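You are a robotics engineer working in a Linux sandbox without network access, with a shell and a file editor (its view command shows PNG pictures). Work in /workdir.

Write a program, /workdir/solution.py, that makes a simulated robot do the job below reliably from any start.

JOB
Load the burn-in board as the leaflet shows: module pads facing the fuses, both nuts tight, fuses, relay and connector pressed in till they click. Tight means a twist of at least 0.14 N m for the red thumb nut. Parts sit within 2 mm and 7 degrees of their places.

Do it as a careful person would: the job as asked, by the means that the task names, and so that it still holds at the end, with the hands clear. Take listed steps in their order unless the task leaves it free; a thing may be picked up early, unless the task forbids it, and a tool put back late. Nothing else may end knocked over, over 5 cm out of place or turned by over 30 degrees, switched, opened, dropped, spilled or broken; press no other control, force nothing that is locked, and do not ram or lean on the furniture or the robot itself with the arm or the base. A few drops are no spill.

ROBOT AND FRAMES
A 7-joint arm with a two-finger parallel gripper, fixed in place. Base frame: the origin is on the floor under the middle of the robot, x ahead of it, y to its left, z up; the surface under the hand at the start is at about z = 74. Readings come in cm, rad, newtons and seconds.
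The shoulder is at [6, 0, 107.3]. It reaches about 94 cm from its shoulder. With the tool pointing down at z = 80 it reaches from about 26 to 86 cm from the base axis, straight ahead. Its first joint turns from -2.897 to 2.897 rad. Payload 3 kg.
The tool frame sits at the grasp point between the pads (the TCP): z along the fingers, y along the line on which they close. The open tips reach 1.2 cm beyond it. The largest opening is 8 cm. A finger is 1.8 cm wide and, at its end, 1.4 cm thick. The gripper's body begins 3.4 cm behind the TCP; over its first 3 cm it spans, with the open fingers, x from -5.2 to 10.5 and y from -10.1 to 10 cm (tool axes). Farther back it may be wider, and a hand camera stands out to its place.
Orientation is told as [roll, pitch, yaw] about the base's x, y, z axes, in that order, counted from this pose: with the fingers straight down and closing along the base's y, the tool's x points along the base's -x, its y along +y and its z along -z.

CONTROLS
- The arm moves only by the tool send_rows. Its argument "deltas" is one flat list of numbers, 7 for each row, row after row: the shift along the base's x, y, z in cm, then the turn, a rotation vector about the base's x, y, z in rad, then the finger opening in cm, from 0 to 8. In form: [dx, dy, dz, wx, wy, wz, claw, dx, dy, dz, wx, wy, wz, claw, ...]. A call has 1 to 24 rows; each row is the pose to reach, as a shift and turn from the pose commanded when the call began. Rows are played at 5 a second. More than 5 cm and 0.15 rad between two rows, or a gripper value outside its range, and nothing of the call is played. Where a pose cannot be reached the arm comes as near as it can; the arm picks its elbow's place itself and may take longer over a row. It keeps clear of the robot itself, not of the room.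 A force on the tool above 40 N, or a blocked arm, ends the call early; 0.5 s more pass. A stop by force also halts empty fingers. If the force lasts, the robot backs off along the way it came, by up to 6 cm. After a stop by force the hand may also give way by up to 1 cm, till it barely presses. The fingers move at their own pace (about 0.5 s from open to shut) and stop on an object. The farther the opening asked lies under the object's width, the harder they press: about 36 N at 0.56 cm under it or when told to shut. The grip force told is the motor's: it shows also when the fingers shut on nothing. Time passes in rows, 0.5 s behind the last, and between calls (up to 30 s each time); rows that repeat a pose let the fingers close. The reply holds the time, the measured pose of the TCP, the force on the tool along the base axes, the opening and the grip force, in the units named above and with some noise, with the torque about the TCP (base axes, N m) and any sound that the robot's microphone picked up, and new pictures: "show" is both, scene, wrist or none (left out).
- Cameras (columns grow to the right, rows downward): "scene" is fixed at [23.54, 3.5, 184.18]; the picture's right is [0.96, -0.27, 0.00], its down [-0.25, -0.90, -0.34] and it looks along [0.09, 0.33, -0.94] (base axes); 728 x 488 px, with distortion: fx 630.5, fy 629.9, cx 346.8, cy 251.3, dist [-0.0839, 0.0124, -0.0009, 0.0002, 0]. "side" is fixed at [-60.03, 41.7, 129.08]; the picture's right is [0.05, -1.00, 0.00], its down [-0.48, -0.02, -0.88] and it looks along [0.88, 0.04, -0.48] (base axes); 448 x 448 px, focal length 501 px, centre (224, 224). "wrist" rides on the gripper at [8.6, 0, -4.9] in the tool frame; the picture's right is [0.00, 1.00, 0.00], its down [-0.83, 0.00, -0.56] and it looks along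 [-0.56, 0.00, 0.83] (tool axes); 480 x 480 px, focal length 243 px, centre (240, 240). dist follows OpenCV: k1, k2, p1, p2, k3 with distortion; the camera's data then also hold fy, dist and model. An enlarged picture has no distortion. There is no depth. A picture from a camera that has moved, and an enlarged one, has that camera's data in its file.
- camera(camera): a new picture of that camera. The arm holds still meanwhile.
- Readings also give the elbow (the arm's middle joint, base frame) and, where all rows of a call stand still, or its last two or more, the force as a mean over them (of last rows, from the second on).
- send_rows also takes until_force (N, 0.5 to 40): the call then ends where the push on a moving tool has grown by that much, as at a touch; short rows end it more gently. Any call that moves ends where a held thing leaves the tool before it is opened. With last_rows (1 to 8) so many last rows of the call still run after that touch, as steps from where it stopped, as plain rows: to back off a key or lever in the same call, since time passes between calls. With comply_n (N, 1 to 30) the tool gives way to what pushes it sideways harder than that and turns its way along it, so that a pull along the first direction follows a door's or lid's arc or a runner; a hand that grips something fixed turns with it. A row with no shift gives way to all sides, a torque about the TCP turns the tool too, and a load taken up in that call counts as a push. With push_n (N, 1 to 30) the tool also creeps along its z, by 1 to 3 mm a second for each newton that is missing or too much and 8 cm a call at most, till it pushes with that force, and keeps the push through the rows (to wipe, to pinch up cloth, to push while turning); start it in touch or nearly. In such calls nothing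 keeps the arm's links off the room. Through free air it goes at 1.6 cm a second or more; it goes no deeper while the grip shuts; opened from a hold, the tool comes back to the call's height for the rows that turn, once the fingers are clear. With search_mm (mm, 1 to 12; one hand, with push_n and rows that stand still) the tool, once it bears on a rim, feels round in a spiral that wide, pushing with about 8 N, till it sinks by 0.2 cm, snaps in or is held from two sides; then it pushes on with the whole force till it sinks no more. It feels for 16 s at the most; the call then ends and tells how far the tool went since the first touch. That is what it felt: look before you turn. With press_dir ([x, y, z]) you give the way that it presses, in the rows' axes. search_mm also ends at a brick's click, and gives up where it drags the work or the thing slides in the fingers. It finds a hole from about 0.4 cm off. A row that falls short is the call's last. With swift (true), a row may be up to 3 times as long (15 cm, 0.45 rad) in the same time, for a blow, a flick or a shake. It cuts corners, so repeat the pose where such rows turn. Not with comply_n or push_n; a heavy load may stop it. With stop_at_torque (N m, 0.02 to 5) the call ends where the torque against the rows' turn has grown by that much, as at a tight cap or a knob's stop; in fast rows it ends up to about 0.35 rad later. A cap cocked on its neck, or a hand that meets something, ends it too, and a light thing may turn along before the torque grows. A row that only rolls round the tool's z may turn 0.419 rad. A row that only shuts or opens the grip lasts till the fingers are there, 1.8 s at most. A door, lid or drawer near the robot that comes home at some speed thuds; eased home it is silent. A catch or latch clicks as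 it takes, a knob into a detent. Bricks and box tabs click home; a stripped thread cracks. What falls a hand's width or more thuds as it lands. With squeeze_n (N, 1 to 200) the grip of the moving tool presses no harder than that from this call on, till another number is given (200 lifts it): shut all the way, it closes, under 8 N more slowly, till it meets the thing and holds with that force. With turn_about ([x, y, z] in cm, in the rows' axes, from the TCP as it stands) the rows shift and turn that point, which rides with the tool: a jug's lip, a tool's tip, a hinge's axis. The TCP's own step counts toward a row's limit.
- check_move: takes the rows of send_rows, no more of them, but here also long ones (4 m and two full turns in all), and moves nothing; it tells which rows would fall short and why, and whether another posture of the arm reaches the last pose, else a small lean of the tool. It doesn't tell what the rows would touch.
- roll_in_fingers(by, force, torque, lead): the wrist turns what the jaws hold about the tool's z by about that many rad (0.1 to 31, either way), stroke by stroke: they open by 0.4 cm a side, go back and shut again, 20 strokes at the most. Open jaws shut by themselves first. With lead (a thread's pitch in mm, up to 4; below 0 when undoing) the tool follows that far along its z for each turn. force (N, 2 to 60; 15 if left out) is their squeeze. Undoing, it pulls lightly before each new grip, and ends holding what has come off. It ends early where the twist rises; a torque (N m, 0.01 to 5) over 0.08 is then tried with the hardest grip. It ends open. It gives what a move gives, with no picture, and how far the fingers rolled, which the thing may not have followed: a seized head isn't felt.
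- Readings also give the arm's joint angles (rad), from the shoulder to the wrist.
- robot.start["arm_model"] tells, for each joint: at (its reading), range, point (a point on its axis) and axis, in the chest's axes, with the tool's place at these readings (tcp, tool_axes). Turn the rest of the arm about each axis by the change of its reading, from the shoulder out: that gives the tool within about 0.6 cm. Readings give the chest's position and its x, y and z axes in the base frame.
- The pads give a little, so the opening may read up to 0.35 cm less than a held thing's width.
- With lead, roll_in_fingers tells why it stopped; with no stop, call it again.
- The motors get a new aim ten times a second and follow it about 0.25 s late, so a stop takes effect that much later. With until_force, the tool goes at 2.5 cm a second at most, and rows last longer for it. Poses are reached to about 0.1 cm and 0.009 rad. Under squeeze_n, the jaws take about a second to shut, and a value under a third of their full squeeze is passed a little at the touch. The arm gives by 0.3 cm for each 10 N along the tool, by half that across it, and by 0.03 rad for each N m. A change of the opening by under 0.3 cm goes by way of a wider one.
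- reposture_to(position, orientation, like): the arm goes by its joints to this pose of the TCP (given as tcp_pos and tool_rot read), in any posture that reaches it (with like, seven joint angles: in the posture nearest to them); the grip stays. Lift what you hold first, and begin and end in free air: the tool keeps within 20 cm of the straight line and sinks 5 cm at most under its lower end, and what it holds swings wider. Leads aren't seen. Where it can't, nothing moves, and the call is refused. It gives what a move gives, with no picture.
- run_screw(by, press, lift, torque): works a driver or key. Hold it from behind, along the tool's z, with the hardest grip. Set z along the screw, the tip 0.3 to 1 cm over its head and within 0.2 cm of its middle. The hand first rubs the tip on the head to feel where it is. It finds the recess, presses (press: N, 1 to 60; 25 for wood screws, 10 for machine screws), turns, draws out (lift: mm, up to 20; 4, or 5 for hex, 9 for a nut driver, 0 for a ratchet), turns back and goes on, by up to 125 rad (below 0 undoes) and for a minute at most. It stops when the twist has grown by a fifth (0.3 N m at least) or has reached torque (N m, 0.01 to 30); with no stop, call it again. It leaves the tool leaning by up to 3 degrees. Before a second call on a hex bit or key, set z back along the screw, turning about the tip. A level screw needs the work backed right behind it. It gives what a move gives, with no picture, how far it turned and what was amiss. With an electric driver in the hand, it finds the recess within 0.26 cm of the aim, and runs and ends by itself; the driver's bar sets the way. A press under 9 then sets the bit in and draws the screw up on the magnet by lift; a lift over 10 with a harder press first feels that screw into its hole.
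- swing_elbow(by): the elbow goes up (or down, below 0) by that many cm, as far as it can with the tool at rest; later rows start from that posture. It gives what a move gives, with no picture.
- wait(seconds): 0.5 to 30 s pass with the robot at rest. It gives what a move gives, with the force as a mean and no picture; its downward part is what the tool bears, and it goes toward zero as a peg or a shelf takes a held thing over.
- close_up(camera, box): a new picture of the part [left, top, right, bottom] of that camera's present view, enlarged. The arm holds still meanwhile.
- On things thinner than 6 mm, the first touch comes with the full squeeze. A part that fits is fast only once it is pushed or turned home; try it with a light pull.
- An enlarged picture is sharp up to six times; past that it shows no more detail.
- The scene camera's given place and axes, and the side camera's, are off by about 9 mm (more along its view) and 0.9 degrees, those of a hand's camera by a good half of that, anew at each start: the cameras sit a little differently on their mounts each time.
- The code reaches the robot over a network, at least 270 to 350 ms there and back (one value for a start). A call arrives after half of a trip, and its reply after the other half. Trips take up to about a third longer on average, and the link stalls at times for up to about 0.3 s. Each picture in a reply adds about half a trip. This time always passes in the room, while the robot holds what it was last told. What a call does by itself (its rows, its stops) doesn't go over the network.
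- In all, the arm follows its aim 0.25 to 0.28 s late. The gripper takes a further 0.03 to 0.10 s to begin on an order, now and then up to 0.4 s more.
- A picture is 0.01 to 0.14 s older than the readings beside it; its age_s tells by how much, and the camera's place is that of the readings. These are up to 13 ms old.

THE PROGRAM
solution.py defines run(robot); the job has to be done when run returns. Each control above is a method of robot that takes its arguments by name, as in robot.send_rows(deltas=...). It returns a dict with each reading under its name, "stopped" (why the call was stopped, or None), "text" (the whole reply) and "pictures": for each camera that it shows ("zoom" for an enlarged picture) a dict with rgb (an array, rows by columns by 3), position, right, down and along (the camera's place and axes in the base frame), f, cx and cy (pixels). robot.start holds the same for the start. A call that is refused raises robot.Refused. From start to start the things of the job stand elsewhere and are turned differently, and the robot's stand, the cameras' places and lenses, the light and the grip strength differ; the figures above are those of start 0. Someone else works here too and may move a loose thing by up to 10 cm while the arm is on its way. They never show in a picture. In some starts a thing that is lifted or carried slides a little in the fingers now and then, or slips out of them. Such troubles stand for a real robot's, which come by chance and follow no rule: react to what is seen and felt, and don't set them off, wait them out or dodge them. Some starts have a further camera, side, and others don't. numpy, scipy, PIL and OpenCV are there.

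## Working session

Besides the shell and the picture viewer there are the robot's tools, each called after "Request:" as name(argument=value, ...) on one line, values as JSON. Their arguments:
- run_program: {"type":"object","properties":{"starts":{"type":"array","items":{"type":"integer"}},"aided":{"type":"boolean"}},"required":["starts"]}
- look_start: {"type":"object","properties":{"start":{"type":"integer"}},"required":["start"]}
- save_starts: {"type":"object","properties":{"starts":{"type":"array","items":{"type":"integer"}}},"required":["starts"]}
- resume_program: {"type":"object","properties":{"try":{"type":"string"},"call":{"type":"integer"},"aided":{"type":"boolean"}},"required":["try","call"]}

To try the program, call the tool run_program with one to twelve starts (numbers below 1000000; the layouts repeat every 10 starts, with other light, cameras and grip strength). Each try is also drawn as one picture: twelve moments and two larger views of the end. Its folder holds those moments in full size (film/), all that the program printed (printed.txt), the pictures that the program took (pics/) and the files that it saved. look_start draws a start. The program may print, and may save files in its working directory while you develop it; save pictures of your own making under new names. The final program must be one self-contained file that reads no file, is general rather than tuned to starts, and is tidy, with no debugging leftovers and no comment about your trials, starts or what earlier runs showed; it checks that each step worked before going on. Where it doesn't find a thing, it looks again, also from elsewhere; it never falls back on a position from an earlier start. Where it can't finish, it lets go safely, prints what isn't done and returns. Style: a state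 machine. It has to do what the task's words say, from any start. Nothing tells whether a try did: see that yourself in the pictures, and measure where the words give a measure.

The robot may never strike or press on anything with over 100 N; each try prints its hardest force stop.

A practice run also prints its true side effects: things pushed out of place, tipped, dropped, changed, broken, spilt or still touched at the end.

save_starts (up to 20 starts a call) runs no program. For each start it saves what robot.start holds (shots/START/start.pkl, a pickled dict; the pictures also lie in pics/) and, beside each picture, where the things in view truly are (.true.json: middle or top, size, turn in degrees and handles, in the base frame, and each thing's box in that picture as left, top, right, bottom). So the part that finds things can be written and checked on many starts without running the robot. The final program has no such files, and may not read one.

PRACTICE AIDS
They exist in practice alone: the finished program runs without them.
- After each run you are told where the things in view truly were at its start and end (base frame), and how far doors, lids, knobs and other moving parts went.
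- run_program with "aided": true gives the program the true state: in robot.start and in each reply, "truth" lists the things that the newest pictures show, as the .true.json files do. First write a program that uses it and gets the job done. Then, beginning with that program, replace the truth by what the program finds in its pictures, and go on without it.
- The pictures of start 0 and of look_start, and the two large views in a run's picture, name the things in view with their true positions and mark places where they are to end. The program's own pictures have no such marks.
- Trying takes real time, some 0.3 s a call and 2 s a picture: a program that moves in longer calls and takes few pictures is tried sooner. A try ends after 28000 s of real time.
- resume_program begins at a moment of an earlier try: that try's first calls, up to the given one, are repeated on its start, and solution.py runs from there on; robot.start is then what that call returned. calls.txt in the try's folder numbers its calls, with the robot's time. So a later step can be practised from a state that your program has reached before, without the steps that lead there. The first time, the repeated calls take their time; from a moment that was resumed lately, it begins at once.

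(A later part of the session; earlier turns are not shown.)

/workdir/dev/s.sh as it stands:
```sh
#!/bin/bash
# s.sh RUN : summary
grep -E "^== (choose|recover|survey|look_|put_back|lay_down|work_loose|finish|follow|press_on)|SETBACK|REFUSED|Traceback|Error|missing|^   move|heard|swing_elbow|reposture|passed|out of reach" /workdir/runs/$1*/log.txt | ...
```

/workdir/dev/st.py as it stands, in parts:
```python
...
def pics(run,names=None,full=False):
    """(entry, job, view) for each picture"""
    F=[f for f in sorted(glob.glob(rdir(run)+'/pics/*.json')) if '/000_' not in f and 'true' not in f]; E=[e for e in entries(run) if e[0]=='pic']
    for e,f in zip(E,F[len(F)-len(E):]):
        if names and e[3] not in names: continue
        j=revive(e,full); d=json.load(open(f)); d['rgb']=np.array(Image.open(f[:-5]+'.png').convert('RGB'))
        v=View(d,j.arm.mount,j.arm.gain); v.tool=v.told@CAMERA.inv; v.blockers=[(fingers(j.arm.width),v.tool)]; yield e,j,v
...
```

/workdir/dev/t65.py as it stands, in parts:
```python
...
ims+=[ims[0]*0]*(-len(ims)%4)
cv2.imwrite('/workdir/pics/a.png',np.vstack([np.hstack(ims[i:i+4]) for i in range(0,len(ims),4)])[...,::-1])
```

Request:
run_program(starts=[100,101,102,103,104,105,106,107,108,109])

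```text
start 100: the program ran to its end; ended at 894 s after 498 calls; force stops 0; side effects: none; picture: runs/039_start100/film.png
truly, at the start (base frame, cm): camera module middle [-0.7, 50.8, 75.3], turned -158.0 degrees; lens hood middle [20.2, 34.3, 74.9], turned -172.0 degrees; camera module middle [25.2, 73.0, 75.3], turned 90.0 degrees; lens hood middle [26.8, 29.6, 74.9], turned 61.0 degrees; camera module middle [23.3, 62.5, 75.8], turned -45.0 degrees; lens hood middle [4.3, 57.1, 75.4], turned 162.0 degrees; camera module middle [15.9, 77.6, 75.3], turned 144.0 degrees; lens hood middle [11.6, 37.1, 74.9], turned 1.0 degrees; camera module middle [4.3, 47.3, 75.3], turned 174.0 degrees; lens hood middle [-5.2, 57.4, 74.9], turned -19.0 degrees; camera module middle [13.0, 55.0, 75.8], turned -174.0 degrees; lens hood middle [29.1, 24.3, 74.9], turned -103.0 degrees; hold-down plate middle [56.6, 27.2, 76.5], turned -45.0 degrees; red thumb nut middle [40.2, 51.3, 74.7], turned 122.0 degrees; red thumb nut middle [44.5, 13.0, 75.2], turned -146.0 degrees; purple blade fuse middle [57.7, 12.9, 74.8], turned -38.0 degrees
truly, at the end (base frame, cm): camera module middle [31.1, 51.7, 77.0], turned -45.0 degrees; lens hood middle [35.8, 47.1, 78.3], turned 62.0 degrees; camera module middle [27.4, 48.0, 77.0], turned -45.0 degrees; lens hood middle [36.4, 39.0, 78.4], turned 61.0 degrees; camera module middle [35.5, 47.3, 77.0], turned -45.0 degrees; lens hood middle [31.4, 51.5, 78.3], turned 103.0 degrees; camera module middle [31.8, 43.6, 77.0], turned -45.0 degrees; lens hood middle [40.1, 42.7, 78.3], turned 1.0 degrees; camera module middle [36.2, 39.2, 77.0], turned -45.0 degrees; lens hood middle [32.1, 43.3, 78.3], turned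 -21.0 degrees; camera module middle [39.8, 42.9, 77.0], turned -45.0 degrees; lens hood middle [27.7, 47.7, 78.3], turned -43.0 degrees; hold-down plate middle [33.9, 45.2, 80.3], turned 134.0 degrees; red thumb nut middle [42.8, 53.9, 75.1], turned -90.0 degrees; red thumb nut middle [26.3, 52.8, 80.5], turned 71.0 degrees; purple blade fuse middle [57.7, 12.9, 74.8], turned -38.0 degrees
module 1: in place
module 2: in place
module 3: in place
module 4: in place
module 5: in place
module 6: the part has slipped out of the fingers
module 6: in place
hood 1: in place
hood 2: the part has slipped out of the fingers
hood 2: in place
hood 3: in place
hood 4: in place
hood 5: in place
hood 6: in place
plate: in place
nut 1: in place
nut 2: the part has slipped out of the fingers
nut 2: no room to take the part
nut 2: no room to take the part
nut 2: no room to take the part
nut 2: no room to take the part
nut 2: no room to take the part
nut 2: no room to take the part
nut 2: no room to take the part
nut 2: no room to take the part
real 960 sim 893.0 calls 498 pics 130 done 15

start 101: the program ran to its end; ended at 1400 s after 851 calls; force stops 0; side effects: none; picture: runs/039_start101/film.png
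truly, at the start (base frame, cm): camera module middle [65.8, 45.2, 75.3], turned -92.0 degrees; lens hood middle [50.6, 50.6, 74.9], turned 160.0 degrees; camera module middle [36.8, 28.9, 75.8], turned -109.0 degrees; lens hood middle [34.7, 20.9, 74.9], turned -111.0 degrees; camera module middle [30.7, 32.5, 75.3], turned -165.0 degrees; lens hood middle [38.7, 49.8, 74.9], turned -163.0 degrees; camera module middle [44.2, 48.3, 75.3], turned 150.0 degrees; lens hood middle [65.2, 32.3, 74.9], turned -98.0 degrees; camera module middle [60.5, 45.6, 75.3], turned 104.0 degrees; lens hood middle [29.2, 13.0, 74.9], turned -179.0 degrees; camera module middle [46.2, 40.4, 75.8], turned 163.0 degrees; lens hood middle [34.1, 16.9, 74.9], turned -146.0 degrees; hold-down plate middle [58.2, -28.0, 76.5], turned -48.0 degrees; red thumb nut middle [33.3, 4.8, 74.7], turned -13.0 degrees; red thumb nut middle [38.9, -37.3, 74.7], turned 27.0 degrees; purple blade fuse middle [44.6, -37.0, 74.3], turned -94.0 degrees
truly, at the end (base frame, cm): camera module middle [48.3, 2.0, 77.0], turned -90.0 degrees; lens hood middle [48.2, 14.1, 78.3], turned -176.0 degrees; camera module middle [53.5, 14.4, 77.0], turned -90.0 degrees; lens hood middle [53.5, 14.1, 78.3], turned -20.0 degrees; camera module middle [53.5, 8.3, 77.0], turned -90.0 degrees; lens hood middle [53.5, 1.7, 78.4], turned -163.0 degrees; camera module middle [48.2, 8.3, 77.0], turned -90.0 degrees; lens hood middle [48.2, 7.9, 78.3], turned -68.0 degrees; camera module middle [53.5, 2.1, 77.0], turned -90.0 degrees; lens hood middle [48.3, 1.6, 78.4], turned 151.0 degrees; camera module middle [48.2, 14.4, 77.0], turned -90.0 degrees; lens hood middle [53.6, 7.9, 78.3], turned -177.0 degrees; hold-down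 plate middle [50.8, 7.8, 80.3], turned 90.0 degrees; red thumb nut middle [50.9, -2.9, 80.5], turned -69.0 degrees; red thumb nut middle [50.8, 18.7, 80.4], turned -168.0 degrees; purple blade fuse middle [42.4, 17.8, 76.6], turned -90.0 degrees
module 1: in place
module 2: in place
module 3: in place
module 4: the part has slipped out of the fingers
module 4: in place
module 5: in place
module 6: in place
hood 1: in place
hood 2: in place
hood 3: in place
hood 4: the part has slipped out of the fingers
hood 4: in place
hood 5: in place
hood 6: in place
plate: in place
nut 1: in place
nut 2: the part has slipped out of the fingers
nut 2: in place
running nut 2 down: 0.10 N m
tightening nut 1: 0.24 N m
tightening nut 2: 0.24 N m
purple fuse: clicked home
orange fuse: the part has slipped out of the fingers
orange fuse: clicked home
red fuse: clicked home
relay: clicked home
connector: the part is not where it was seen
connector: the part is not where it was seen
connector: the part is not where it was seen
connector: the part is not where it was seen
connector: the part is not where it was seen
connector: the part is not where it was seen
not done: connector
real 1525 sim 1400.2 calls 851 pics 235 done 23

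start 102: the program ran to its end; ended at 1332 s after 802 calls; force stops 1, the hardest at 40 N; side effects: none; picture: runs/039_start102/film.png
truly, at the start (base frame, cm): camera module middle [-1.3, 67.1, 75.3], turned -78.0 degrees; lens hood middle [4.9, 45.0, 74.9], turned 165.0 degrees; camera module middle [20.2, 82.0, 75.3], turned -113.0 degrees; lens hood middle [20.5, 36.4, 74.9], turned 5.0 degrees; camera module middle [18.1, 55.7, 75.8], turned -21.0 degrees; lens hood middle [0.1, 50.4, 74.9], turned 50.0 degrees; camera module middle [-8.1, 62.8, 75.3], turned 44.0 degrees; lens hood middle [17.6, 38.8, 74.9], turned -157.0 degrees; camera module middle [14.1, 51.8, 75.8], turned -121.0 degrees; lens hood middle [3.4, 71.6, 74.9], turned 89.0 degrees; camera module middle [23.9, 75.1, 75.3], turned 152.0 degrees; lens hood middle [8.9, 41.4, 74.9], turned -117.0 degrees; hold-down plate middle [56.6, 27.2, 76.5], turned -45.0 degrees; red thumb nut middle [31.3, 21.2, 74.7], turned 110.0 degrees; red thumb nut middle [49.3, 7.4, 75.2], turned 87.0 degrees; purple blade fuse middle [41.3, 15.6, 74.8], turned -21.0 degrees
truly, at the end (base frame, cm): camera module middle [31.7, 43.6, 77.0], turned -45.0 degrees; lens hood middle [27.6, 47.8, 78.3], turned -165.0 degrees; camera module middle [36.1, 39.3, 77.0], turned -45.0 degrees; lens hood middle [31.2, 51.5, 78.3], turned -55.0 degrees; camera module middle [30.9, 51.7, 77.0], turned -45.0 degrees; lens hood middle [39.9, 42.7, 78.4], turned 20.0 degrees; camera module middle [27.3, 48.0, 77.0], turned -45.0 degrees; lens hood middle [35.6, 47.0, 78.3], turned 173.0 degrees; camera module middle [39.7, 42.9, 77.0], turned -45.0 degrees; lens hood middle [32.0, 43.3,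 78.3], turned 59.0 degrees; camera module middle [35.3, 47.3, 77.0], turned -44.0 degrees; lens hood middle [36.4, 39.1, 78.3], turned -117.0 degrees; hold-down plate middle [33.7, 45.2, 80.3], turned 135.0 degrees; red thumb nut middle [26.1, 52.8, 80.4], turned 29.0 degrees; red thumb nut middle [41.4, 37.6, 80.4], turned 94.0 degrees; purple blade fuse middle [20.8, 46.2, 76.6], turned 135.0 degrees
module 1: in place
module 2: in place
module 3: the part has slipped out of the fingers
module 3: in place
module 4: in place
module 5: in place
module 6: in place
hood 1: in place
hood 2: in place
hood 3: the part has slipped out of the fingers
hood 3: in place
hood 4: in place
hood 5: in place
hood 6: in place
plate: in place
nut 1: in place
nut 2: the part has slipped out of the fingers
nut 2: in place
running nut 2 down: 0.11 N m
tightening nut 1: 0.23 N m
tightening nut 2: 0.25 N m
purple fuse: the part has slipped out of the fingers
purple fuse: clicked home
orange fuse: clicked home
red fuse: clicked home
relay: the part has slipped out of the fingers
relay: clicked home
connector: the part is not where it was seen
connector: clicked home
real 1534 sim 1331.9 calls 802 pics 159 done 24

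start 103: the program ran to its end; ended at 1480 s after 816 calls; force stops 0; side effects: none; picture: runs/039_start103/film.png
truly, at the start (base frame, cm): camera module middle [78.7, 5.9, 75.3], turned 63.0 degrees; lens hood middle [59.1, -4.5, 75.4], turned -13.0 degrees; camera module middle [63.6, -8.8, 75.8], turned 86.0 degrees; lens hood middle [52.1, -0.2, 74.9], turned -16.0 degrees; camera module middle [72.1, 13.0, 75.3], turned 140.0 degrees; lens hood middle [58.6, 9.4, 74.9], turned -87.0 degrees; camera module middle [45.0, -6.1, 75.3], turned 144.0 degrees; lens hood middle [81.5, -1.5, 74.9], turned 3.0 degrees; camera module middle [86.4, -11.5, 75.3], turned -85.0 degrees; lens hood middle [39.0, -11.7, 74.9], turned 65.0 degrees; camera module middle [41.9, -15.3, 75.3], turned -132.0 degrees; lens hood middle [68.4, -24.1, 74.7], turned -37.0 degrees; hold-down plate middle [25.8, -58.6, 76.0], turned -31.0 degrees; red thumb nut middle [38.5, -50.4, 75.2], turned -144.0 degrees; red thumb nut middle [34.2, -23.5, 74.7], turned -89.0 degrees; purple blade fuse middle [36.5, -19.6, 74.3], turned -37.0 degrees
truly, at the end (base frame, cm): camera module middle [50.5, -24.6, 77.0], turned -135.0 degrees; lens hood middle [49.5, -32.9, 78.4], turned -80.0 degrees; camera module middle [54.8, -20.2, 77.0], turned -135.0 degrees; lens hood middle [53.9, -28.6, 78.3], turned -16.0 degrees; camera module middle [54.1, -28.3, 77.0], turned -135.0 degrees; lens hood middle [45.9, -29.2, 78.3], turned -137.0 degrees; camera module middle [49.7, -32.7, 77.0], turned -135.0 degrees; lens hood middle [54.6, -20.5, 78.3], turned 33.0 degrees; camera module middle [46.1, -28.9, 77.0], turned -135.0 degrees; lens hood middle [58.3, -24.2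, 78.3], turned -86.0 degrees; camera module middle [58.5, -24.0, 77.0], turned -135.0 degrees; lens hood middle [50.3, -24.8, 78.3], turned -61.0 degrees; hold-down plate middle [52.0, -26.7, 80.3], turned 45.0 degrees; red thumb nut middle [44.4, -34.3, 80.4], turned -144.0 degrees; red thumb nut middle [59.7, -19.1, 80.4], turned 86.0 degrees; purple blade fuse middle [53.1, -13.8, 76.6], turned -135.0 degrees
module 1: in place
module 2: in place
module 3: in place
module 4: the part has slipped out of the fingers
module 4: in place
module 5: in place
module 6: in place
hood 1: in place
hood 2: in place
hood 3: the part has slipped out of the fingers
hood 3: in place
hood 4: in place
hood 5: in place
hood 6: in place
plate: in place
nut 1: the part has slipped out of the fingers
nut 1: in place
nut 2: it is upside down and has to be turned over
nut 2: in place
running nut 2 down: 0.10 N m
tightening nut 1: 0.22 N m
tightening nut 2: 0.26 N m
purple fuse: clicked home
orange fuse: the fingers closed to 0.00 cm, not on the part
orange fuse: no room to take the part
orange fuse: no room to take the part
orange fuse: no room to take the part
orange fuse: no room to take the part
orange fuse: no room to take the part
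orange fuse: no room to take the part
red fuse: clicked home
relay: the part has slipped out of the fingers
relay: clicked home
connector: clicked home
real 1620 sim 1479.6 calls 816 pics 174 done 24

start 104: the program ran to its end; ended at 1429 s after 829 calls; force stops 2, the hardest at 40 N; side effects: none; picture: runs/039_start104/film.png
truly, at the start (base frame, cm): camera module middle [46.4, 41.2, 75.8], turned 87.0 degrees; lens hood middle [34.5, 22.6, 74.9], turned -172.0 degrees; camera module middle [37.2, 32.5, 75.8], turned 74.0 degrees; lens hood middle [45.8, 53.4, 74.9], turned -140.0 degrees; camera module middle [33.9, 17.8, 75.3], turned 95.0 degrees; lens hood middle [43.4, 46.7, 75.4], turned -166.0 degrees; camera module middle [31.5, 43.2, 75.3], turned 74.0 degrees; lens hood middle [32.0, 38.3, 74.9], turned 117.0 degrees; camera module middle [66.4, 48.3, 75.3], turned -152.0 degrees; lens hood middle [40.1, 42.2, 75.4], turned -117.0 degrees; camera module middle [64.2, 41.7, 75.3], turned -146.0 degrees; lens hood middle [33.9, 7.1, 74.9], turned -74.0 degrees; hold-down plate middle [60.5, -17.1, 76.1], turned -165.0 degrees; red thumb nut middle [49.9, -36.2, 74.7], turned 105.0 degrees; red thumb nut middle [32.0, 2.4, 74.7], turned -179.0 degrees; purple blade fuse middle [45.2, -25.1, 74.8], turned 36.0 degrees
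truly, at the end (base frame, cm): camera module middle [53.4, 7.2, 77.0], turned -90.0 degrees; lens hood middle [53.4, 6.8, 78.3], turned 158.0 degrees; camera module middle [48.2, 13.4, 77.0], turned -91.0 degrees; lens hood middle [53.3, 13.1, 78.3], turned -141.0 degrees; camera module middle [53.3, 13.4, 77.0], turned -90.0 degrees; lens hood middle [48.2, 19.3, 78.4], turned -136.0 degrees; camera module middle [48.1, 7.3, 77.0], turned -90.0 degrees; lens hood middle [48.2, 13.0, 78.3], turned 173.0 degrees; camera module middle [53.4, 19.6, 77.0], turned -90.0 degrees; lens hood middle [53.4, 19.3, 78.3], turned 93.0 degrees; camera module middle [48.2, 19.7, 77.0], turned -90.0 degrees; lens hood middle [48.2, 7.0, 78.3], turned -105.0 degrees; hold-down plate middle [50.8, 13.0, 80.3], turned -90.0 degrees; red thumb nut middle [50.8, 23.8, 80.4], turned -11.0 degrees; red thumb nut middle [50.7, 2.2, 80.4], turned -137.0 degrees; purple blade fuse middle [42.4, 22.9, 76.6], turned 90.0 degrees
module 1: in place
module 2: in place
module 3: in place
module 4: the part has slipped out of the fingers
module 4: in place
module 5: in place
module 6: in place
hood 1: in place
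hood 2: in place
hood 3: in place
hood 4: in place
hood 5: the part has slipped out of the fingers
hood 5: in place
hood 6: in place
plate: in place
nut 1: in place
nut 2: the part has slipped out of the fingers
nut 2: it is upside down and has to be turned over
nut 2: in place
running nut 2 down: 0.11 N m
tightening nut 1: 0.23 N m
tightening nut 2: stopped in row 2: the force on the tool passed its limit at 40 N (the readings are from after the stop); the commanded pose is now the measured one
tightening nut 2: 0.23 N m
purple fuse: the part has slipped out of the fingers
purple fuse: clicked home
orange fuse: clicked home
red fuse: clicked home
relay: clicked home
connector: the part has slipped out of the fingers
connector: clicked home
real 1473 sim 1428.8 calls 829 pics 161 done 24

start 105: the program ran to its end; ended at 633 s after 365 calls; force stops 0; side effects: bi module0 is still touched; bi module5 is still touched; picture: runs/039_start105/film.png
truly, at the start (base frame, cm): camera module middle [16.2, 51.7, 75.3], turned -6.0 degrees; lens hood middle [33.4, 73.0, 74.9], turned -131.0 degrees; camera module middle [-4.4, 72.0, 75.3], turned -96.0 degrees; lens hood middle [6.2, 71.8, 75.4], turned 149.0 degrees; camera module middle [25.5, 74.5, 75.8], turned -45.0 degrees; lens hood middle [24.5, 47.5, 74.9], turned 80.0 degrees; camera module middle [1.1, 81.7, 75.3], turned 1.0 degrees; lens hood middle [21.5, 43.3, 74.9], turned 15.0 degrees; camera module middle [-1.4, 63.4, 75.3], turned 33.0 degrees; lens hood middle [6.9, 59.5, 74.9], turned 105.0 degrees; camera module middle [28.5, 84.0, 75.3], turned 19.0 degrees; lens hood middle [12.6, 72.8, 75.4], turned 134.0 degrees; hold-down plate middle [66.3, 33.2, 76.5], turned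 111.0 degrees; red thumb nut middle [62.8, 15.5, 74.7], turned -103.0 degrees; red thumb nut middle [47.3, 23.7, 75.2], turned -78.0 degrees; purple blade fuse middle [46.7, 17.7, 74.3], turned 149.0 degrees
truly, at the end (base frame, cm): camera module middle [36.4, 56.0, 76.6], turned -10.0 degrees; lens hood middle [33.4, 73.0, 74.9], turned -131.0 degrees; camera module middle [38.9, 57.9, 77.0], turned -45.0 degrees; lens hood middle [6.2, 71.8, 75.4], turned 149.0 degrees; camera module middle [43.3, 53.4, 77.0], turned -45.0 degrees; lens hood middle [24.5, 47.5, 74.9], turned 80.0 degrees; camera module middle [30.8, 58.6, 77.0], turned -45.0 degrees; lens hood middle [21.5, 43.3, 74.9], turned 15.0 degrees; camera module middle [34.5, 62.3, 77.0], turned -45.0 degrees; lens hood middle [6.9, 59.5, 74.9], turned 105.0 degrees; camera module middle [35.1, 54.3, 79.4], turned -45.0 degrees; lens hood middle [12.6, 72.8, 75.4], turned 134.0 degrees; hold-down plate middle [66.3, 33.2, 76.5], turned 111.0 degrees; red thumb nut middle [62.8, 15.5, 74.7], turned -103.0 degrees; red thumb nut middle [47.3, 23.7, 75.2], turned -78.0 degrees; purple blade fuse middle [46.7, 17.7, 74.3], turned 149.0 degrees
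module 1: in place
module 2: in place
module 3: the part has slipped out of the fingers
module 3: in place
module 4: in place
module 5: stopped in row 4: the force on the tool changed by as much as was asked; the commanded pose now lies on the row's line, as far along as the tool got
module 5: stopped in row 4: the force on the tool changed by as much as was asked; the commanded pose now lies on the row's line, as far along as the tool got
module 5: stopped in row 4: the force on the tool changed by as much as was asked; the commanded pose now lies on the row's line, as far along as the tool got
module 5: stopped in row 2: the force on the tool changed by as much as was asked; the commanded pose now lies on the row's line, as far along as the tool got
module 5: stopped in row 4: the force on the tool changed by as much as was asked; the commanded pose now lies on the row's line, as far along as the tool got
module 5: stopped in row 4: the force on the tool changed by as much as was asked; the commanded pose now lies on the row's line, as far along as the tool got
module 5: stopped in row 4: the force on the tool changed by as much as was asked; the commanded pose now lies on the row's line, as far along as the tool got
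module 5: stopped in row 4: the force on the tool changed by as much as was asked; the commanded pose now lies on the row's line, as far along as the tool got
module 5: stopped in row 4: the force on the tool changed by as much as was asked; the commanded pose now lies on the row's line, as far along as the tool got
real 579 sim 632.4 calls 365 pics 91 done 4

start 106: the program ran to its end; ended at 1306 s after 774 calls; force stops 0; side effects: none; picture: runs/039_start106/film.png
truly, at the start (base frame, cm): camera module middle [60.7, 49.3, 75.8], turned -90.0 degrees; lens hood middle [63.0, 54.8, 74.9], turned 51.0 degrees; camera module middle [51.1, 47.4, 75.8], turned 155.0 degrees; lens hood middle [69.4, 54.8, 74.9], turned 60.0 degrees; camera module middle [39.3, 28.2, 75.3], turned -75.0 degrees; lens hood middle [41.9, 47.3, 75.4], turned -93.0 degrees; camera module middle [68.8, 47.5, 75.3], turned 59.0 degrees; lens hood middle [60.3, 43.2, 75.4], turned 5.0 degrees; camera module middle [52.5, 58.3, 75.3], turned 119.0 degrees; lens hood middle [36.2, 20.2, 74.9], turned -51.0 degrees; camera module middle [65.0, 16.2, 75.3], turned 103.0 degrees; lens hood middle [39.4, 23.9, 74.9], turned -5.0 degrees; hold-down plate middle [50.9, -31.6, 76.2], turned -2.0 degrees; red thumb nut middle [40.5, 5.8, 74.7], turned 70.0 degrees; red thumb nut middle [41.6, -17.3, 75.2], turned 87.0 degrees; purple blade fuse middle [53.8, -19.3, 74.8], turned -128.0 degrees
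truly, at the end (base frame, cm): camera module middle [58.5, 12.1, 77.0], turned -90.0 degrees; lens hood middle [53.4, 17.9, 78.3], turned -8.0 degrees; camera module middle [53.3, 24.6, 77.0], turned -90.0 degrees; lens hood middle [56.0, 18.9, 76.1], turned 97.0 degrees; camera module middle [58.5, 24.6, 77.0], turned -90.0 degrees; lens hood middle [58.5, 24.2, 78.3], turned 114.0 degrees; camera module middle [53.4, 12.2, 77.0], turned -90.0 degrees; lens hood middle [58.5, 18.0, 78.3], turned 4.0 degrees; camera module middle [58.5, 18.4, 77.0], turned -90.0 degrees; lens hood middle [58.5, 11.8, 78.4], turned -80.0 degrees; camera module middle [53.4, 18.3, 77.0], turned -89.0 degrees; lens hood middle [53.3, 24.2, 78.3], turned 26.0 degrees; hold-down plate middle [56.0, 17.9, 80.3], turned 90.0 degrees; red thumb nut middle [55.9, 28.7, 80.4], turned -58.0 degrees; red thumb nut middle [56.0, 7.1, 80.4], turned 138.0 degrees; purple blade fuse middle [47.5, 27.7, 76.6], turned -90.0 degrees
module 1: in place
module 2: in place
module 3: in place
module 4: the part has slipped out of the fingers
module 4: in place
module 5: in place
module 6: in place
hood 1: in place
hood 2: in place
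hood 3: in place
hood 4: in place
hood 5: in place
hood 6: the part has slipped out of the fingers
hood 6: no room to take the part
hood 6: no room to take the part
hood 6: no room to take the part
hood 6: no room to take the part
hood 6: no room to take the part
hood 6: no room to take the part
plate: in place
nut 1: the part has slipped out of the fingers
nut 1: in place
nut 2: in place
running nut 2 down: 0.11 N m
tightening nut 1: 0.22 N m
tightening nut 2: 0.24 N m
purple fuse: the part has slipped out of the fingers
purple fuse: clicked home
orange fuse: clicked home
red fuse: clicked home
relay: clicked home
connector: the part is not where it was seen
connector: the part has slipped out of the fingers
connector: clicked home
real 1504 sim 1305.9 calls 774 pics 167 done 24

start 107: the program ran to its end; ended at 838 s after 544 calls; force stops 1, the hardest at 40 N; side effects: bi hood0 is still touched; picture: runs/039_start107/film.png
truly, at the start (base frame, cm): camera module middle [48.2, 58.6, 75.3], turned 136.0 degrees; lens hood middle [38.8, 59.0, 74.9], turned 58.0 degrees; camera module middle [35.4, 49.6, 75.3], turned -123.0 degrees; lens hood middle [35.1, 33.8, 74.9], turned 116.0 degrees; camera module middle [34.8, 17.6, 75.3], turned 84.0 degrees; lens hood middle [65.9, 44.8, 74.9], turned -175.0 degrees; camera module middle [44.7, 39.3, 75.8], turned -180.0 degrees; lens hood middle [37.7, 23.2, 74.9], turned 167.0 degrees; camera module middle [55.4, 59.9, 75.3], turned -59.0 degrees; lens hood middle [41.2, 15.7, 74.9], turned -61.0 degrees; camera module middle [51.4, 36.8, 75.8], turned -5.0 degrees; lens hood middle [37.7, 9.6, 74.9], turned -57.0 degrees; hold-down plate middle [59.4, -16.7, 76.5], turned -87.0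 degrees; red thumb nut middle [36.1, 3.1, 74.7], turned -66.0 degrees; red thumb nut middle [42.0, -25.5, 74.7], turned -40.0 degrees; purple blade fuse middle [53.1, 0.0, 74.8], turned -50.0 degrees
truly, at the end (base frame, cm): camera module middle [53.2, 18.5, 77.0], turned -90.0 degrees; lens hood middle [53.1, 18.0, 80.1], turned 47.0 degrees; camera module middle [58.4, 24.7, 77.0], turned -90.0 degrees; lens hood middle [58.4, 18.1, 78.4], turned 116.0 degrees; camera module middle [58.4, 18.5, 77.0], turned -90.0 degrees; lens hood middle [53.3, 18.1, 78.4], turned -156.0 degrees; camera module middle [53.1, 12.2, 77.0], turned -90.0 degrees; lens hood middle [58.4, 24.4, 78.4], turned 105.0 degrees; camera module middle [53.1, 24.6, 77.0], turned -90.0 degrees; lens hood middle [58.5, 11.8, 78.4], turned -91.0 degrees; camera module middle [58.4, 12.2, 77.0], turned -90.0 degrees; lens hood middle [53.1, 24.3, 78.4], turned -27.0 degrees; hold-down plate middle [59.4, -16.7, 76.5], turned -87.0 degrees; red thumb nut middle [36.1, 3.1, 74.7], turned -66.0 degrees; red thumb nut middle [42.0, -25.5, 74.7], turned -40.0 degrees; purple blade fuse middle [53.1, 0.0, 74.8], turned -50.0 degrees
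module 1: in place
module 2: in place
module 3: in place
module 4: in place
module 5: the part has slipped out of the fingers
module 5: in place
module 6: in place
hood 1: in place
hood 2: in place
hood 3: in place
hood 4: in place
hood 5: the part has slipped out of the fingers
hood 5: stopped in row 3: the force on the tool changed by as much as was asked; the commanded pose now lies on the row's line, as far along as the tool got
hood 5: stopped in row 3: the force on the tool changed by as much as was asked; the commanded pose now lies on the row's line, as far along as the tool got
hood 5: stopped in row 3: the force on the tool changed by as much as was asked; the commanded pose now lies on the row's line, as far along as the tool got
hood 5: stopped in row 3: the force on the tool changed by as much as was asked; the commanded pose now lies on the row's line, as far along as the tool got
hood 5: the part has slipped out of the fingers
hood 5: stopped in row 3: the force on the tool changed by as much as was asked; the commanded pose now lies on the row's line, as far along as the tool got
hood 5: stopped in row 3: the force on the tool changed by as much as was asked; the commanded pose now lies on the row's line, as far along as the tool got
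hood 5: stopped in row 3: the force on the tool changed by as much as was asked; the commanded pose now lies on the row's line, as far along as the tool got
real 836 sim 838.0 calls 544 pics 159 done 10

start 108: the program ran to its end; ended at 870 s after 586 calls; force stops 0; side effects: none; picture: runs/039_start108/film.png
truly, at the start (base frame, cm): camera module middle [30.8, 72.3, 75.3], turned -130.0 degrees; lens hood middle [26.5, 61.2, 75.5], turned -153.0 degrees; camera module middle [13.8, 44.6, 75.8], turned -177.0 degrees; lens hood middle [30.1, 21.2, 74.9], turned -5.0 degrees; camera module middle [54.1, 38.1, 75.3], turned -46.0 degrees; lens hood middle [14.0, 33.2, 74.9], turned 34.0 degrees; camera module middle [8.2, 64.4, 75.3], turned 50.0 degrees; lens hood middle [14.9, 37.7, 74.9], turned 149.0 degrees; camera module middle [20.3, 71.1, 75.3], turned 28.0 degrees; lens hood middle [17.8, 35.9, 74.9], turned 65.0 degrees; camera module middle [21.7, 30.1, 75.3], turned -109.0 degrees; lens hood middle [7.2, 43.7, 74.9], turned -38.0 degrees; hold-down plate middle [71.5, 21.6, 76.0], turned 56.0 degrees; red thumb nut middle [54.4, 19.8, 75.2], turned -13.0 degrees; red thumb nut middle [43.5, 6.5, 74.7], turned -33.0 degrees; purple blade fuse middle [33.6, 17.2, 74.3], turned 73.0 degrees
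truly, at the end (base frame, cm): camera module middle [38.7, 36.5, 77.0], turned -45.0 degrees; lens hood middle [11.8, 70.8, 75.2], turned 136.0 degrees; camera module middle [46.8, 35.7, 77.0], turned -45.0 degrees; lens hood middle [39.0, 36.3, 78.4], turned -5.0 degrees; camera module middle [43.1, 32.1, 77.0], turned -45.0 degrees; lens hood middle [42.7, 39.9, 78.4], turned 35.0 degrees; camera module middle [42.4, 40.2, 77.0], turned -45.0 degrees; lens hood middle [34.6, 40.7, 78.4], turned 150.0 degrees; camera module middle [34.4, 40.9, 77.0], turned -45.0 degrees; lens hood middle [47.1, 35.4, 78.4], turned 6.0 degrees; camera module middle [38.1, 44.5, 77.0], turned -45.0 degrees; lens hood middle [38.3, 44.2, 78.4], turned -38.0 degrees; hold-down plate middle [71.5, 21.6, 76.0], turned 56.0 degrees; red thumb nut middle [54.4, 19.8, 75.2], turned -13.0 degrees; red thumb nut middle [43.5, 6.5, 74.7], turned -33.0 degrees; purple blade fuse middle [33.6, 17.2, 74.3], turned 73.0 degrees
module 1: in place
module 2: in place
module 3: the part has slipped out of the fingers
module 3: in place
module 4: in place
module 5: in place
module 6: in place
hood 1: in place
hood 2: the part has slipped out of the fingers
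hood 2: in place
hood 3: in place
hood 4: in place
hood 5: in place
hood 6: the part has slipped out of the fingers
hood 6: the part has slipped out of the fingers
hood 6: the part has slipped out of the fingers
hood 6: the part has slipped out of the fingers
hood 6: a tray or the leaflet is not in sight
hood 6: a tray or the leaflet is not in sight
hood 6: a tray or the leaflet is not in sight
hood 6: a tray or the leaflet is not in sight
hood 6: a tray or the leaflet is not in sight
real 948 sim 867.2 calls 586 pics 157 done 11

start 109: the program ran to its end; ended at 1267 s after 784 calls; force stops 0; side effects: none; picture: runs/039_start109/film.png
truly, at the start (base frame, cm): camera module middle [60.3, 11.8, 75.8], turned -117.0 degrees; lens hood middle [63.5, 20.5, 74.9], turned 121.0 degrees; camera module middle [70.1, -1.6, 75.8], turned -135.0 degrees; lens hood middle [61.3, 23.0, 74.9], turned 23.0 degrees; camera module middle [70.9, 24.5, 75.3], turned 131.0 degrees; lens hood middle [88.8, -8.1, 74.9], turned 44.0 degrees; camera module middle [46.5, 12.9, 75.3], turned -177.0 degrees; lens hood middle [76.8, -5.0, 74.9], turned -75.0 degrees; camera module middle [37.5, -5.2, 75.3], turned -50.0 degrees; lens hood middle [79.6, 4.2, 74.9], turned 126.0 degrees; camera module middle [54.5, 18.5, 75.3], turned -54.0 degrees; lens hood middle [59.9, 3.6, 75.4], turned 131.0 degrees; hold-down plate middle [28.8, -46.1, 76.5], turned -126.0 degrees; red thumb nut middle [11.1, -32.5, 75.2], turned 132.0 degrees; red thumb nut middle [10.5, -43.3, 74.7], turned 119.0 degrees; purple blade fuse middle [24.1, -23.1, 74.8], turned -126.0 degrees
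truly, at the end (base frame, cm): camera module middle [47.1, -14.1, 77.0], turned -134.0 degrees; lens hood middle [46.8, -14.3, 78.4], turned 60.0 degrees; camera module middle [42.8, -18.5, 77.0], turned -135.0 degrees; lens hood middle [51.1, -9.9, 78.4], turned 54.0 degrees; camera module middle [51.3, -9.7, 77.0], turned -135.0 degrees; camera module middle [55.1, -13.4, 77.0], turned -135.0 degrees; lens hood middle [54.8, -13.6, 78.3], turned -135.0 degrees; camera module middle [46.4, -22.1, 77.0], turned -135.0 degrees; lens hood middle [42.5, -18.7, 78.4], turned 129.0 degrees; camera module middle [50.7, -17.7, 77.0], turned -135.0 degrees; lens hood middle [46.2, -22.3, 78.3], turned 131.0 degrees; hold-down plate middle [48.6, -16.2, 80.3], turned -135.0 degrees; red thumb nut middle [56.2, -8.5, 80.4], turned -10.0 degrees; red thumb nut middle [41.0, -23.9, 80.5], turned -36.0 degrees; purple blade fuse middle [39.4, -21.1, 80.0], turned -143.0 degrees; orange blade fuse middle [9.3, -28.8, 74.3], turned 45.0 degrees
module 1: in place
module 2: in place
module 3: in place
module 4: in place
module 5: in place
module 6: the part has slipped out of the fingers
module 6: in place
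hood 1: in place
hood 2: in place
hood 3: in place
hood 4: the part has slipped out of the fingers
hood 4: in place
hood 5: in place
hood 6: in place
plate: in place
nut 1: the part has slipped out of the fingers
nut 1: in place
nut 2: it is upside down and has to be turned over
nut 2: in place
running nut 2 down: 0.13 N m
tightening nut 1: 0.23 N m
tightening nut 2: 0.22 N m
purple fuse: the part has slipped out of the fingers
not done: purple fuse
not done: orange fuse
not done: red fuse
not done: relay
not done: connector
real 1411 sim 1266.9 calls 784 pics 243 done 19
```

```bash
cd /workdir; for s in 100 101 103; do echo "== $s"; dev/s.sh 039_start$s 130 | grep -v "^== choose\|move carry cost 0\.[0-4]\|swing_elbow\|move swing\|== lay_down\|heard\|it sank\|== recover\|== look_nearby" | head -40; grep -h "DROP\|FLIP\|== nudge" runs/039_start$s/log.txt | tr '\n' ';'; echo; done
```

```text
== 100
== survey @19 w27
 missing []
 move carry cost 0.55 lean [12,12] area 0.78
 move carry cost 0.9 lean [3,3] area 0.91
 move carry cost 2.86 lean [12,12] area 0.16
 SETBACK the part has slipped out of the fingers
 move lay_down cost 4.69 lean [42,30] area 0.23
 move lay_down cost 5.48 lean [49,30] area 0.75
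 SETBACK the part has slipped out of the fingers
== look_at_slot @242 hood 2 w380
 SETBACK the part has slipped out of the fingers
== look_at_slot @426 nut 2 w781
 SETBACK no room to take the part
 SETBACK no room to take the part
 SETBACK no room to take the part
 SETBACK no room to take the part
 SETBACK no room to take the part
 SETBACK no room to take the part
 SETBACK no room to take the part
 SETBACK no room to take the part
DROPS ['module 6', 'hood 2', 'nut 2', 'orange fuse', 'connector'] False;DROP at [-6.1 -7.2  6.6];DROP at [-0.1  5.3  7.2];== nudge @251 hood 2 w398;DROP at [5.4 7.2 9.2];== nudge @435 nut 2 w796;== nudge @444 nut 2 w817;== nudge @453 nut 2 w843;== nudge @462 nut 2 w870;== nudge @471 nut 2 w891;== nudge @480 nut 2 w911;== nudge @489 nut 2 w933;== nudge @498 nut 2 w956;
== 101
== survey @19 w24
 missing []
 SETBACK the part has slipped out of the fingers
 SETBACK the part has slipped out of the fingers
== look_at_slot @245 hood 4 w377
 move carry cost 0.73 lean [18,18] area 0.7
 move lay_down cost 4.01 lean [18,30] area 0.46
 SETBACK the part has slipped out of the fingers
== look_at_slot @401 nut 2 w768
 move lay_down cost 5.92 lean [22,37] area 0.39
 move lay_down cost 1.57 lean [15,15] area 0.29
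 SETBACK the part has slipped out of the fingers
 move lay_down cost 1.31 lean [6,6] area 0.29
 move lay_down cost 1.58 lean [18,18] area 0.26
 move carry cost 1.08 lean [54,3] area 0.85
 SETBACK the part is not where it was seen
 SETBACK the part is not where it was seen
 SETBACK the part is not where it was seen
 SETBACK the part is not where it was seen
 SETBACK the part is not where it was seen
== survey @749 connector w1391
 missing ['connector']
== survey @764 connector w1409
 missing ['connector']
== survey @779 connector w1430
 missing ['connector']
== survey @794 connector w1449
 missing ['connector']
== survey @809 connector w1468
 missing []
 SETBACK the part is not where it was seen
== survey @833 connector w1502
 missing ['connector']
== finish @848 connector w1521
DROPS ['module 4', 'hood 4', 'nut 2', 'orange fuse', 'connector'] False;DROP at [-37.2  17.8   8.4];DROP at [-9.9 -2.2  6.7];DROP at [10.8  3.   9.9];DROP at [-3.2 -3.7  7.3];
== 103
== survey @19 w25
 21 t32 reposture_to like: [-0.61,-0.02,-0.0,2.45,-0.0,0.71,-1.23]} -> [5.24,-1.87,19.1] F [0.4,0.3,-0.2] w 8.0 Q [-0.1,-0.0,-0.5,
 missing []
 SETBACK the part has slipped out of the fingers
 move carry cost 1.11 lean [6,6] area 0.62
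 SETBACK the part has slipped out of the fingers
 move lay_down cost 5.04 lean [39,31] area 0.53
 move lay_down cost 4.97 lean [45,30] area 0.5
 SETBACK the part has slipped out of the fingers
== look_at_slot @377 nut 1 w616
 move lay_down cost 1.14 lean [0,0] area 0.7
 move lay_down cost 4.93 lean [51,30] area 0.41
 move lay_down cost 4.05 lean [51,30] area 0.54
 move lay_down cost 0.96 lean [0,0] area 0.7
 move lay_down cost 4.93 lean [51,30] area 0.41
 move lay_down cost 2.66 lean [15,1] area 0.03
 SETBACK the fingers closed to 0.00 cm,not on the part
 SETBACK no room to take the part
 SETBACK no room to take the part
 SETBACK no room to take the part
 SETBACK no room to take the part
 SETBACK no room to take the part
 SETBACK no room to take the part
 move lay_down cost 4.4 lean [15,30] area 0.47
 SETBACK the part has slipped out of the fingers
 809 t1467 r7 [0.0,0.0,-1.35] {'until_force': 5} -> err [-0.03,-0.04,0.03] F [-0.6,-0.4,-0.7] w 2.93 stopped in row 7: TOUCH {'hea
== finish @813 w1617
DROPS ['module 4', 'hood 3', 'nut 1', 'orange fuse', 'relay'] False;DROP at [-8.1 -0.   8.5];DROP at [-12.   -6.3   7.9];DROP at [-6.7  3.6  9.7];== nudge @652 orange fuse w1269;== nudge @661 orange fuse w1298;== nudge @670 orange fuse w1331;== nudge @679 orange fuse w1364;== nudge @688 orange fuse w1393;== nudge @697 orange fuse w1427;DROP at [ 33.1 -11.7   3.6];
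```

```bash
cd /workdir/dev; cat > t70.py <<'E'
from st import *
# t70.py run:lo:hi ... -> last 4 (or n) pictures in each range
ims=[]
for a in sys.argv[1:]:
    run,lo,hi=a.split(':'); lo,hi=int(lo),int(hi)
    L=[(e,j,v) for e,j,v in pics(run) if lo<=e[1]<=hi]
    for e,j,v in L[:8]:
        im=np.clip(v.rgb,0,255).astype('u1').copy(); im=cv2.resize(im,(380,380),interpolation=cv2.INTER_AREA); cv2.putText(im,f"{run[-3:]} {e[1]} {e[3]}",(4,16),0,.55,(255,255,0),1); ims.append(im)
    ims+=[ims[0]*0]*(-len(ims)%4)
cv2.imwrite('/workdir/pics/a.png',np.vstack([np.hstack(ims[i:i+4]) for i in range(0,len(ims),4)])[...,::-1])
E
for s in 100 101 103 105 106 107 108 109; do echo -n "$s: "; grep -A1 "SETBACK" ../runs/039_start$s/log.txt >/dev/null; grep "^== recover" ../runs/039_start$s/log.txt | awk '{printf "%s(%s%s) ",$3,$4,$5}'; echo; done
```

```text
100: @148(module6) @241(hood2) @425(nut2) @435(nut2) @444(nut2) @453(nut2) @462(nut2) @471(nut2) @480(nut2) @489(nut2) @498(nut2) 
101: @106(module4) @244(hood4) @400(nut2) @573(orangefuse) @708(connectorw1344) @717(connectorw1354) @726(connectorw1365) @735(connectorw1375) @744(connectorw1386) @828(connectorw1496) 
103: @112(module4) @227(hood3) @376(nut1) @644(orangefuse) @652(orangefuse) @661(orangefuse) @670(orangefuse) @679(orangefuse) @688(orangefuse) @697(orangefuse) @764(relayw1540) 
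105: @95(module3) @189(module5) @210(module5) @232(module5) @256(module5) @278(module5) @300(module5) @321(module5) @343(module5) @365(module5) 
106: @109(module4) @294(hood6) @304(hood6) @313(hood6) @322(hood6) @331(hood6) @340(hood6) @349(hood6) @387(nut1) @528(purplefuse) @701(connectorw1410) @719(connectorw1427) 
107: @128(module5) @298(hood5) @336(hood5) @361(hood5) @385(hood5) @410(hood5) @430(hood5) @464(hood5) @502(hood5) @544(hood5) 
108: @88(module3) @209(hood2) @362(hood6) @408(hood6) @454(hood6) @489(hood6) @508(hood6) @528(hood6) @545(hood6) @565(hood6) @586(hood6) 
109: @156(module6) @267(hood4) @384(nut1) @626(purplefuse) 
```

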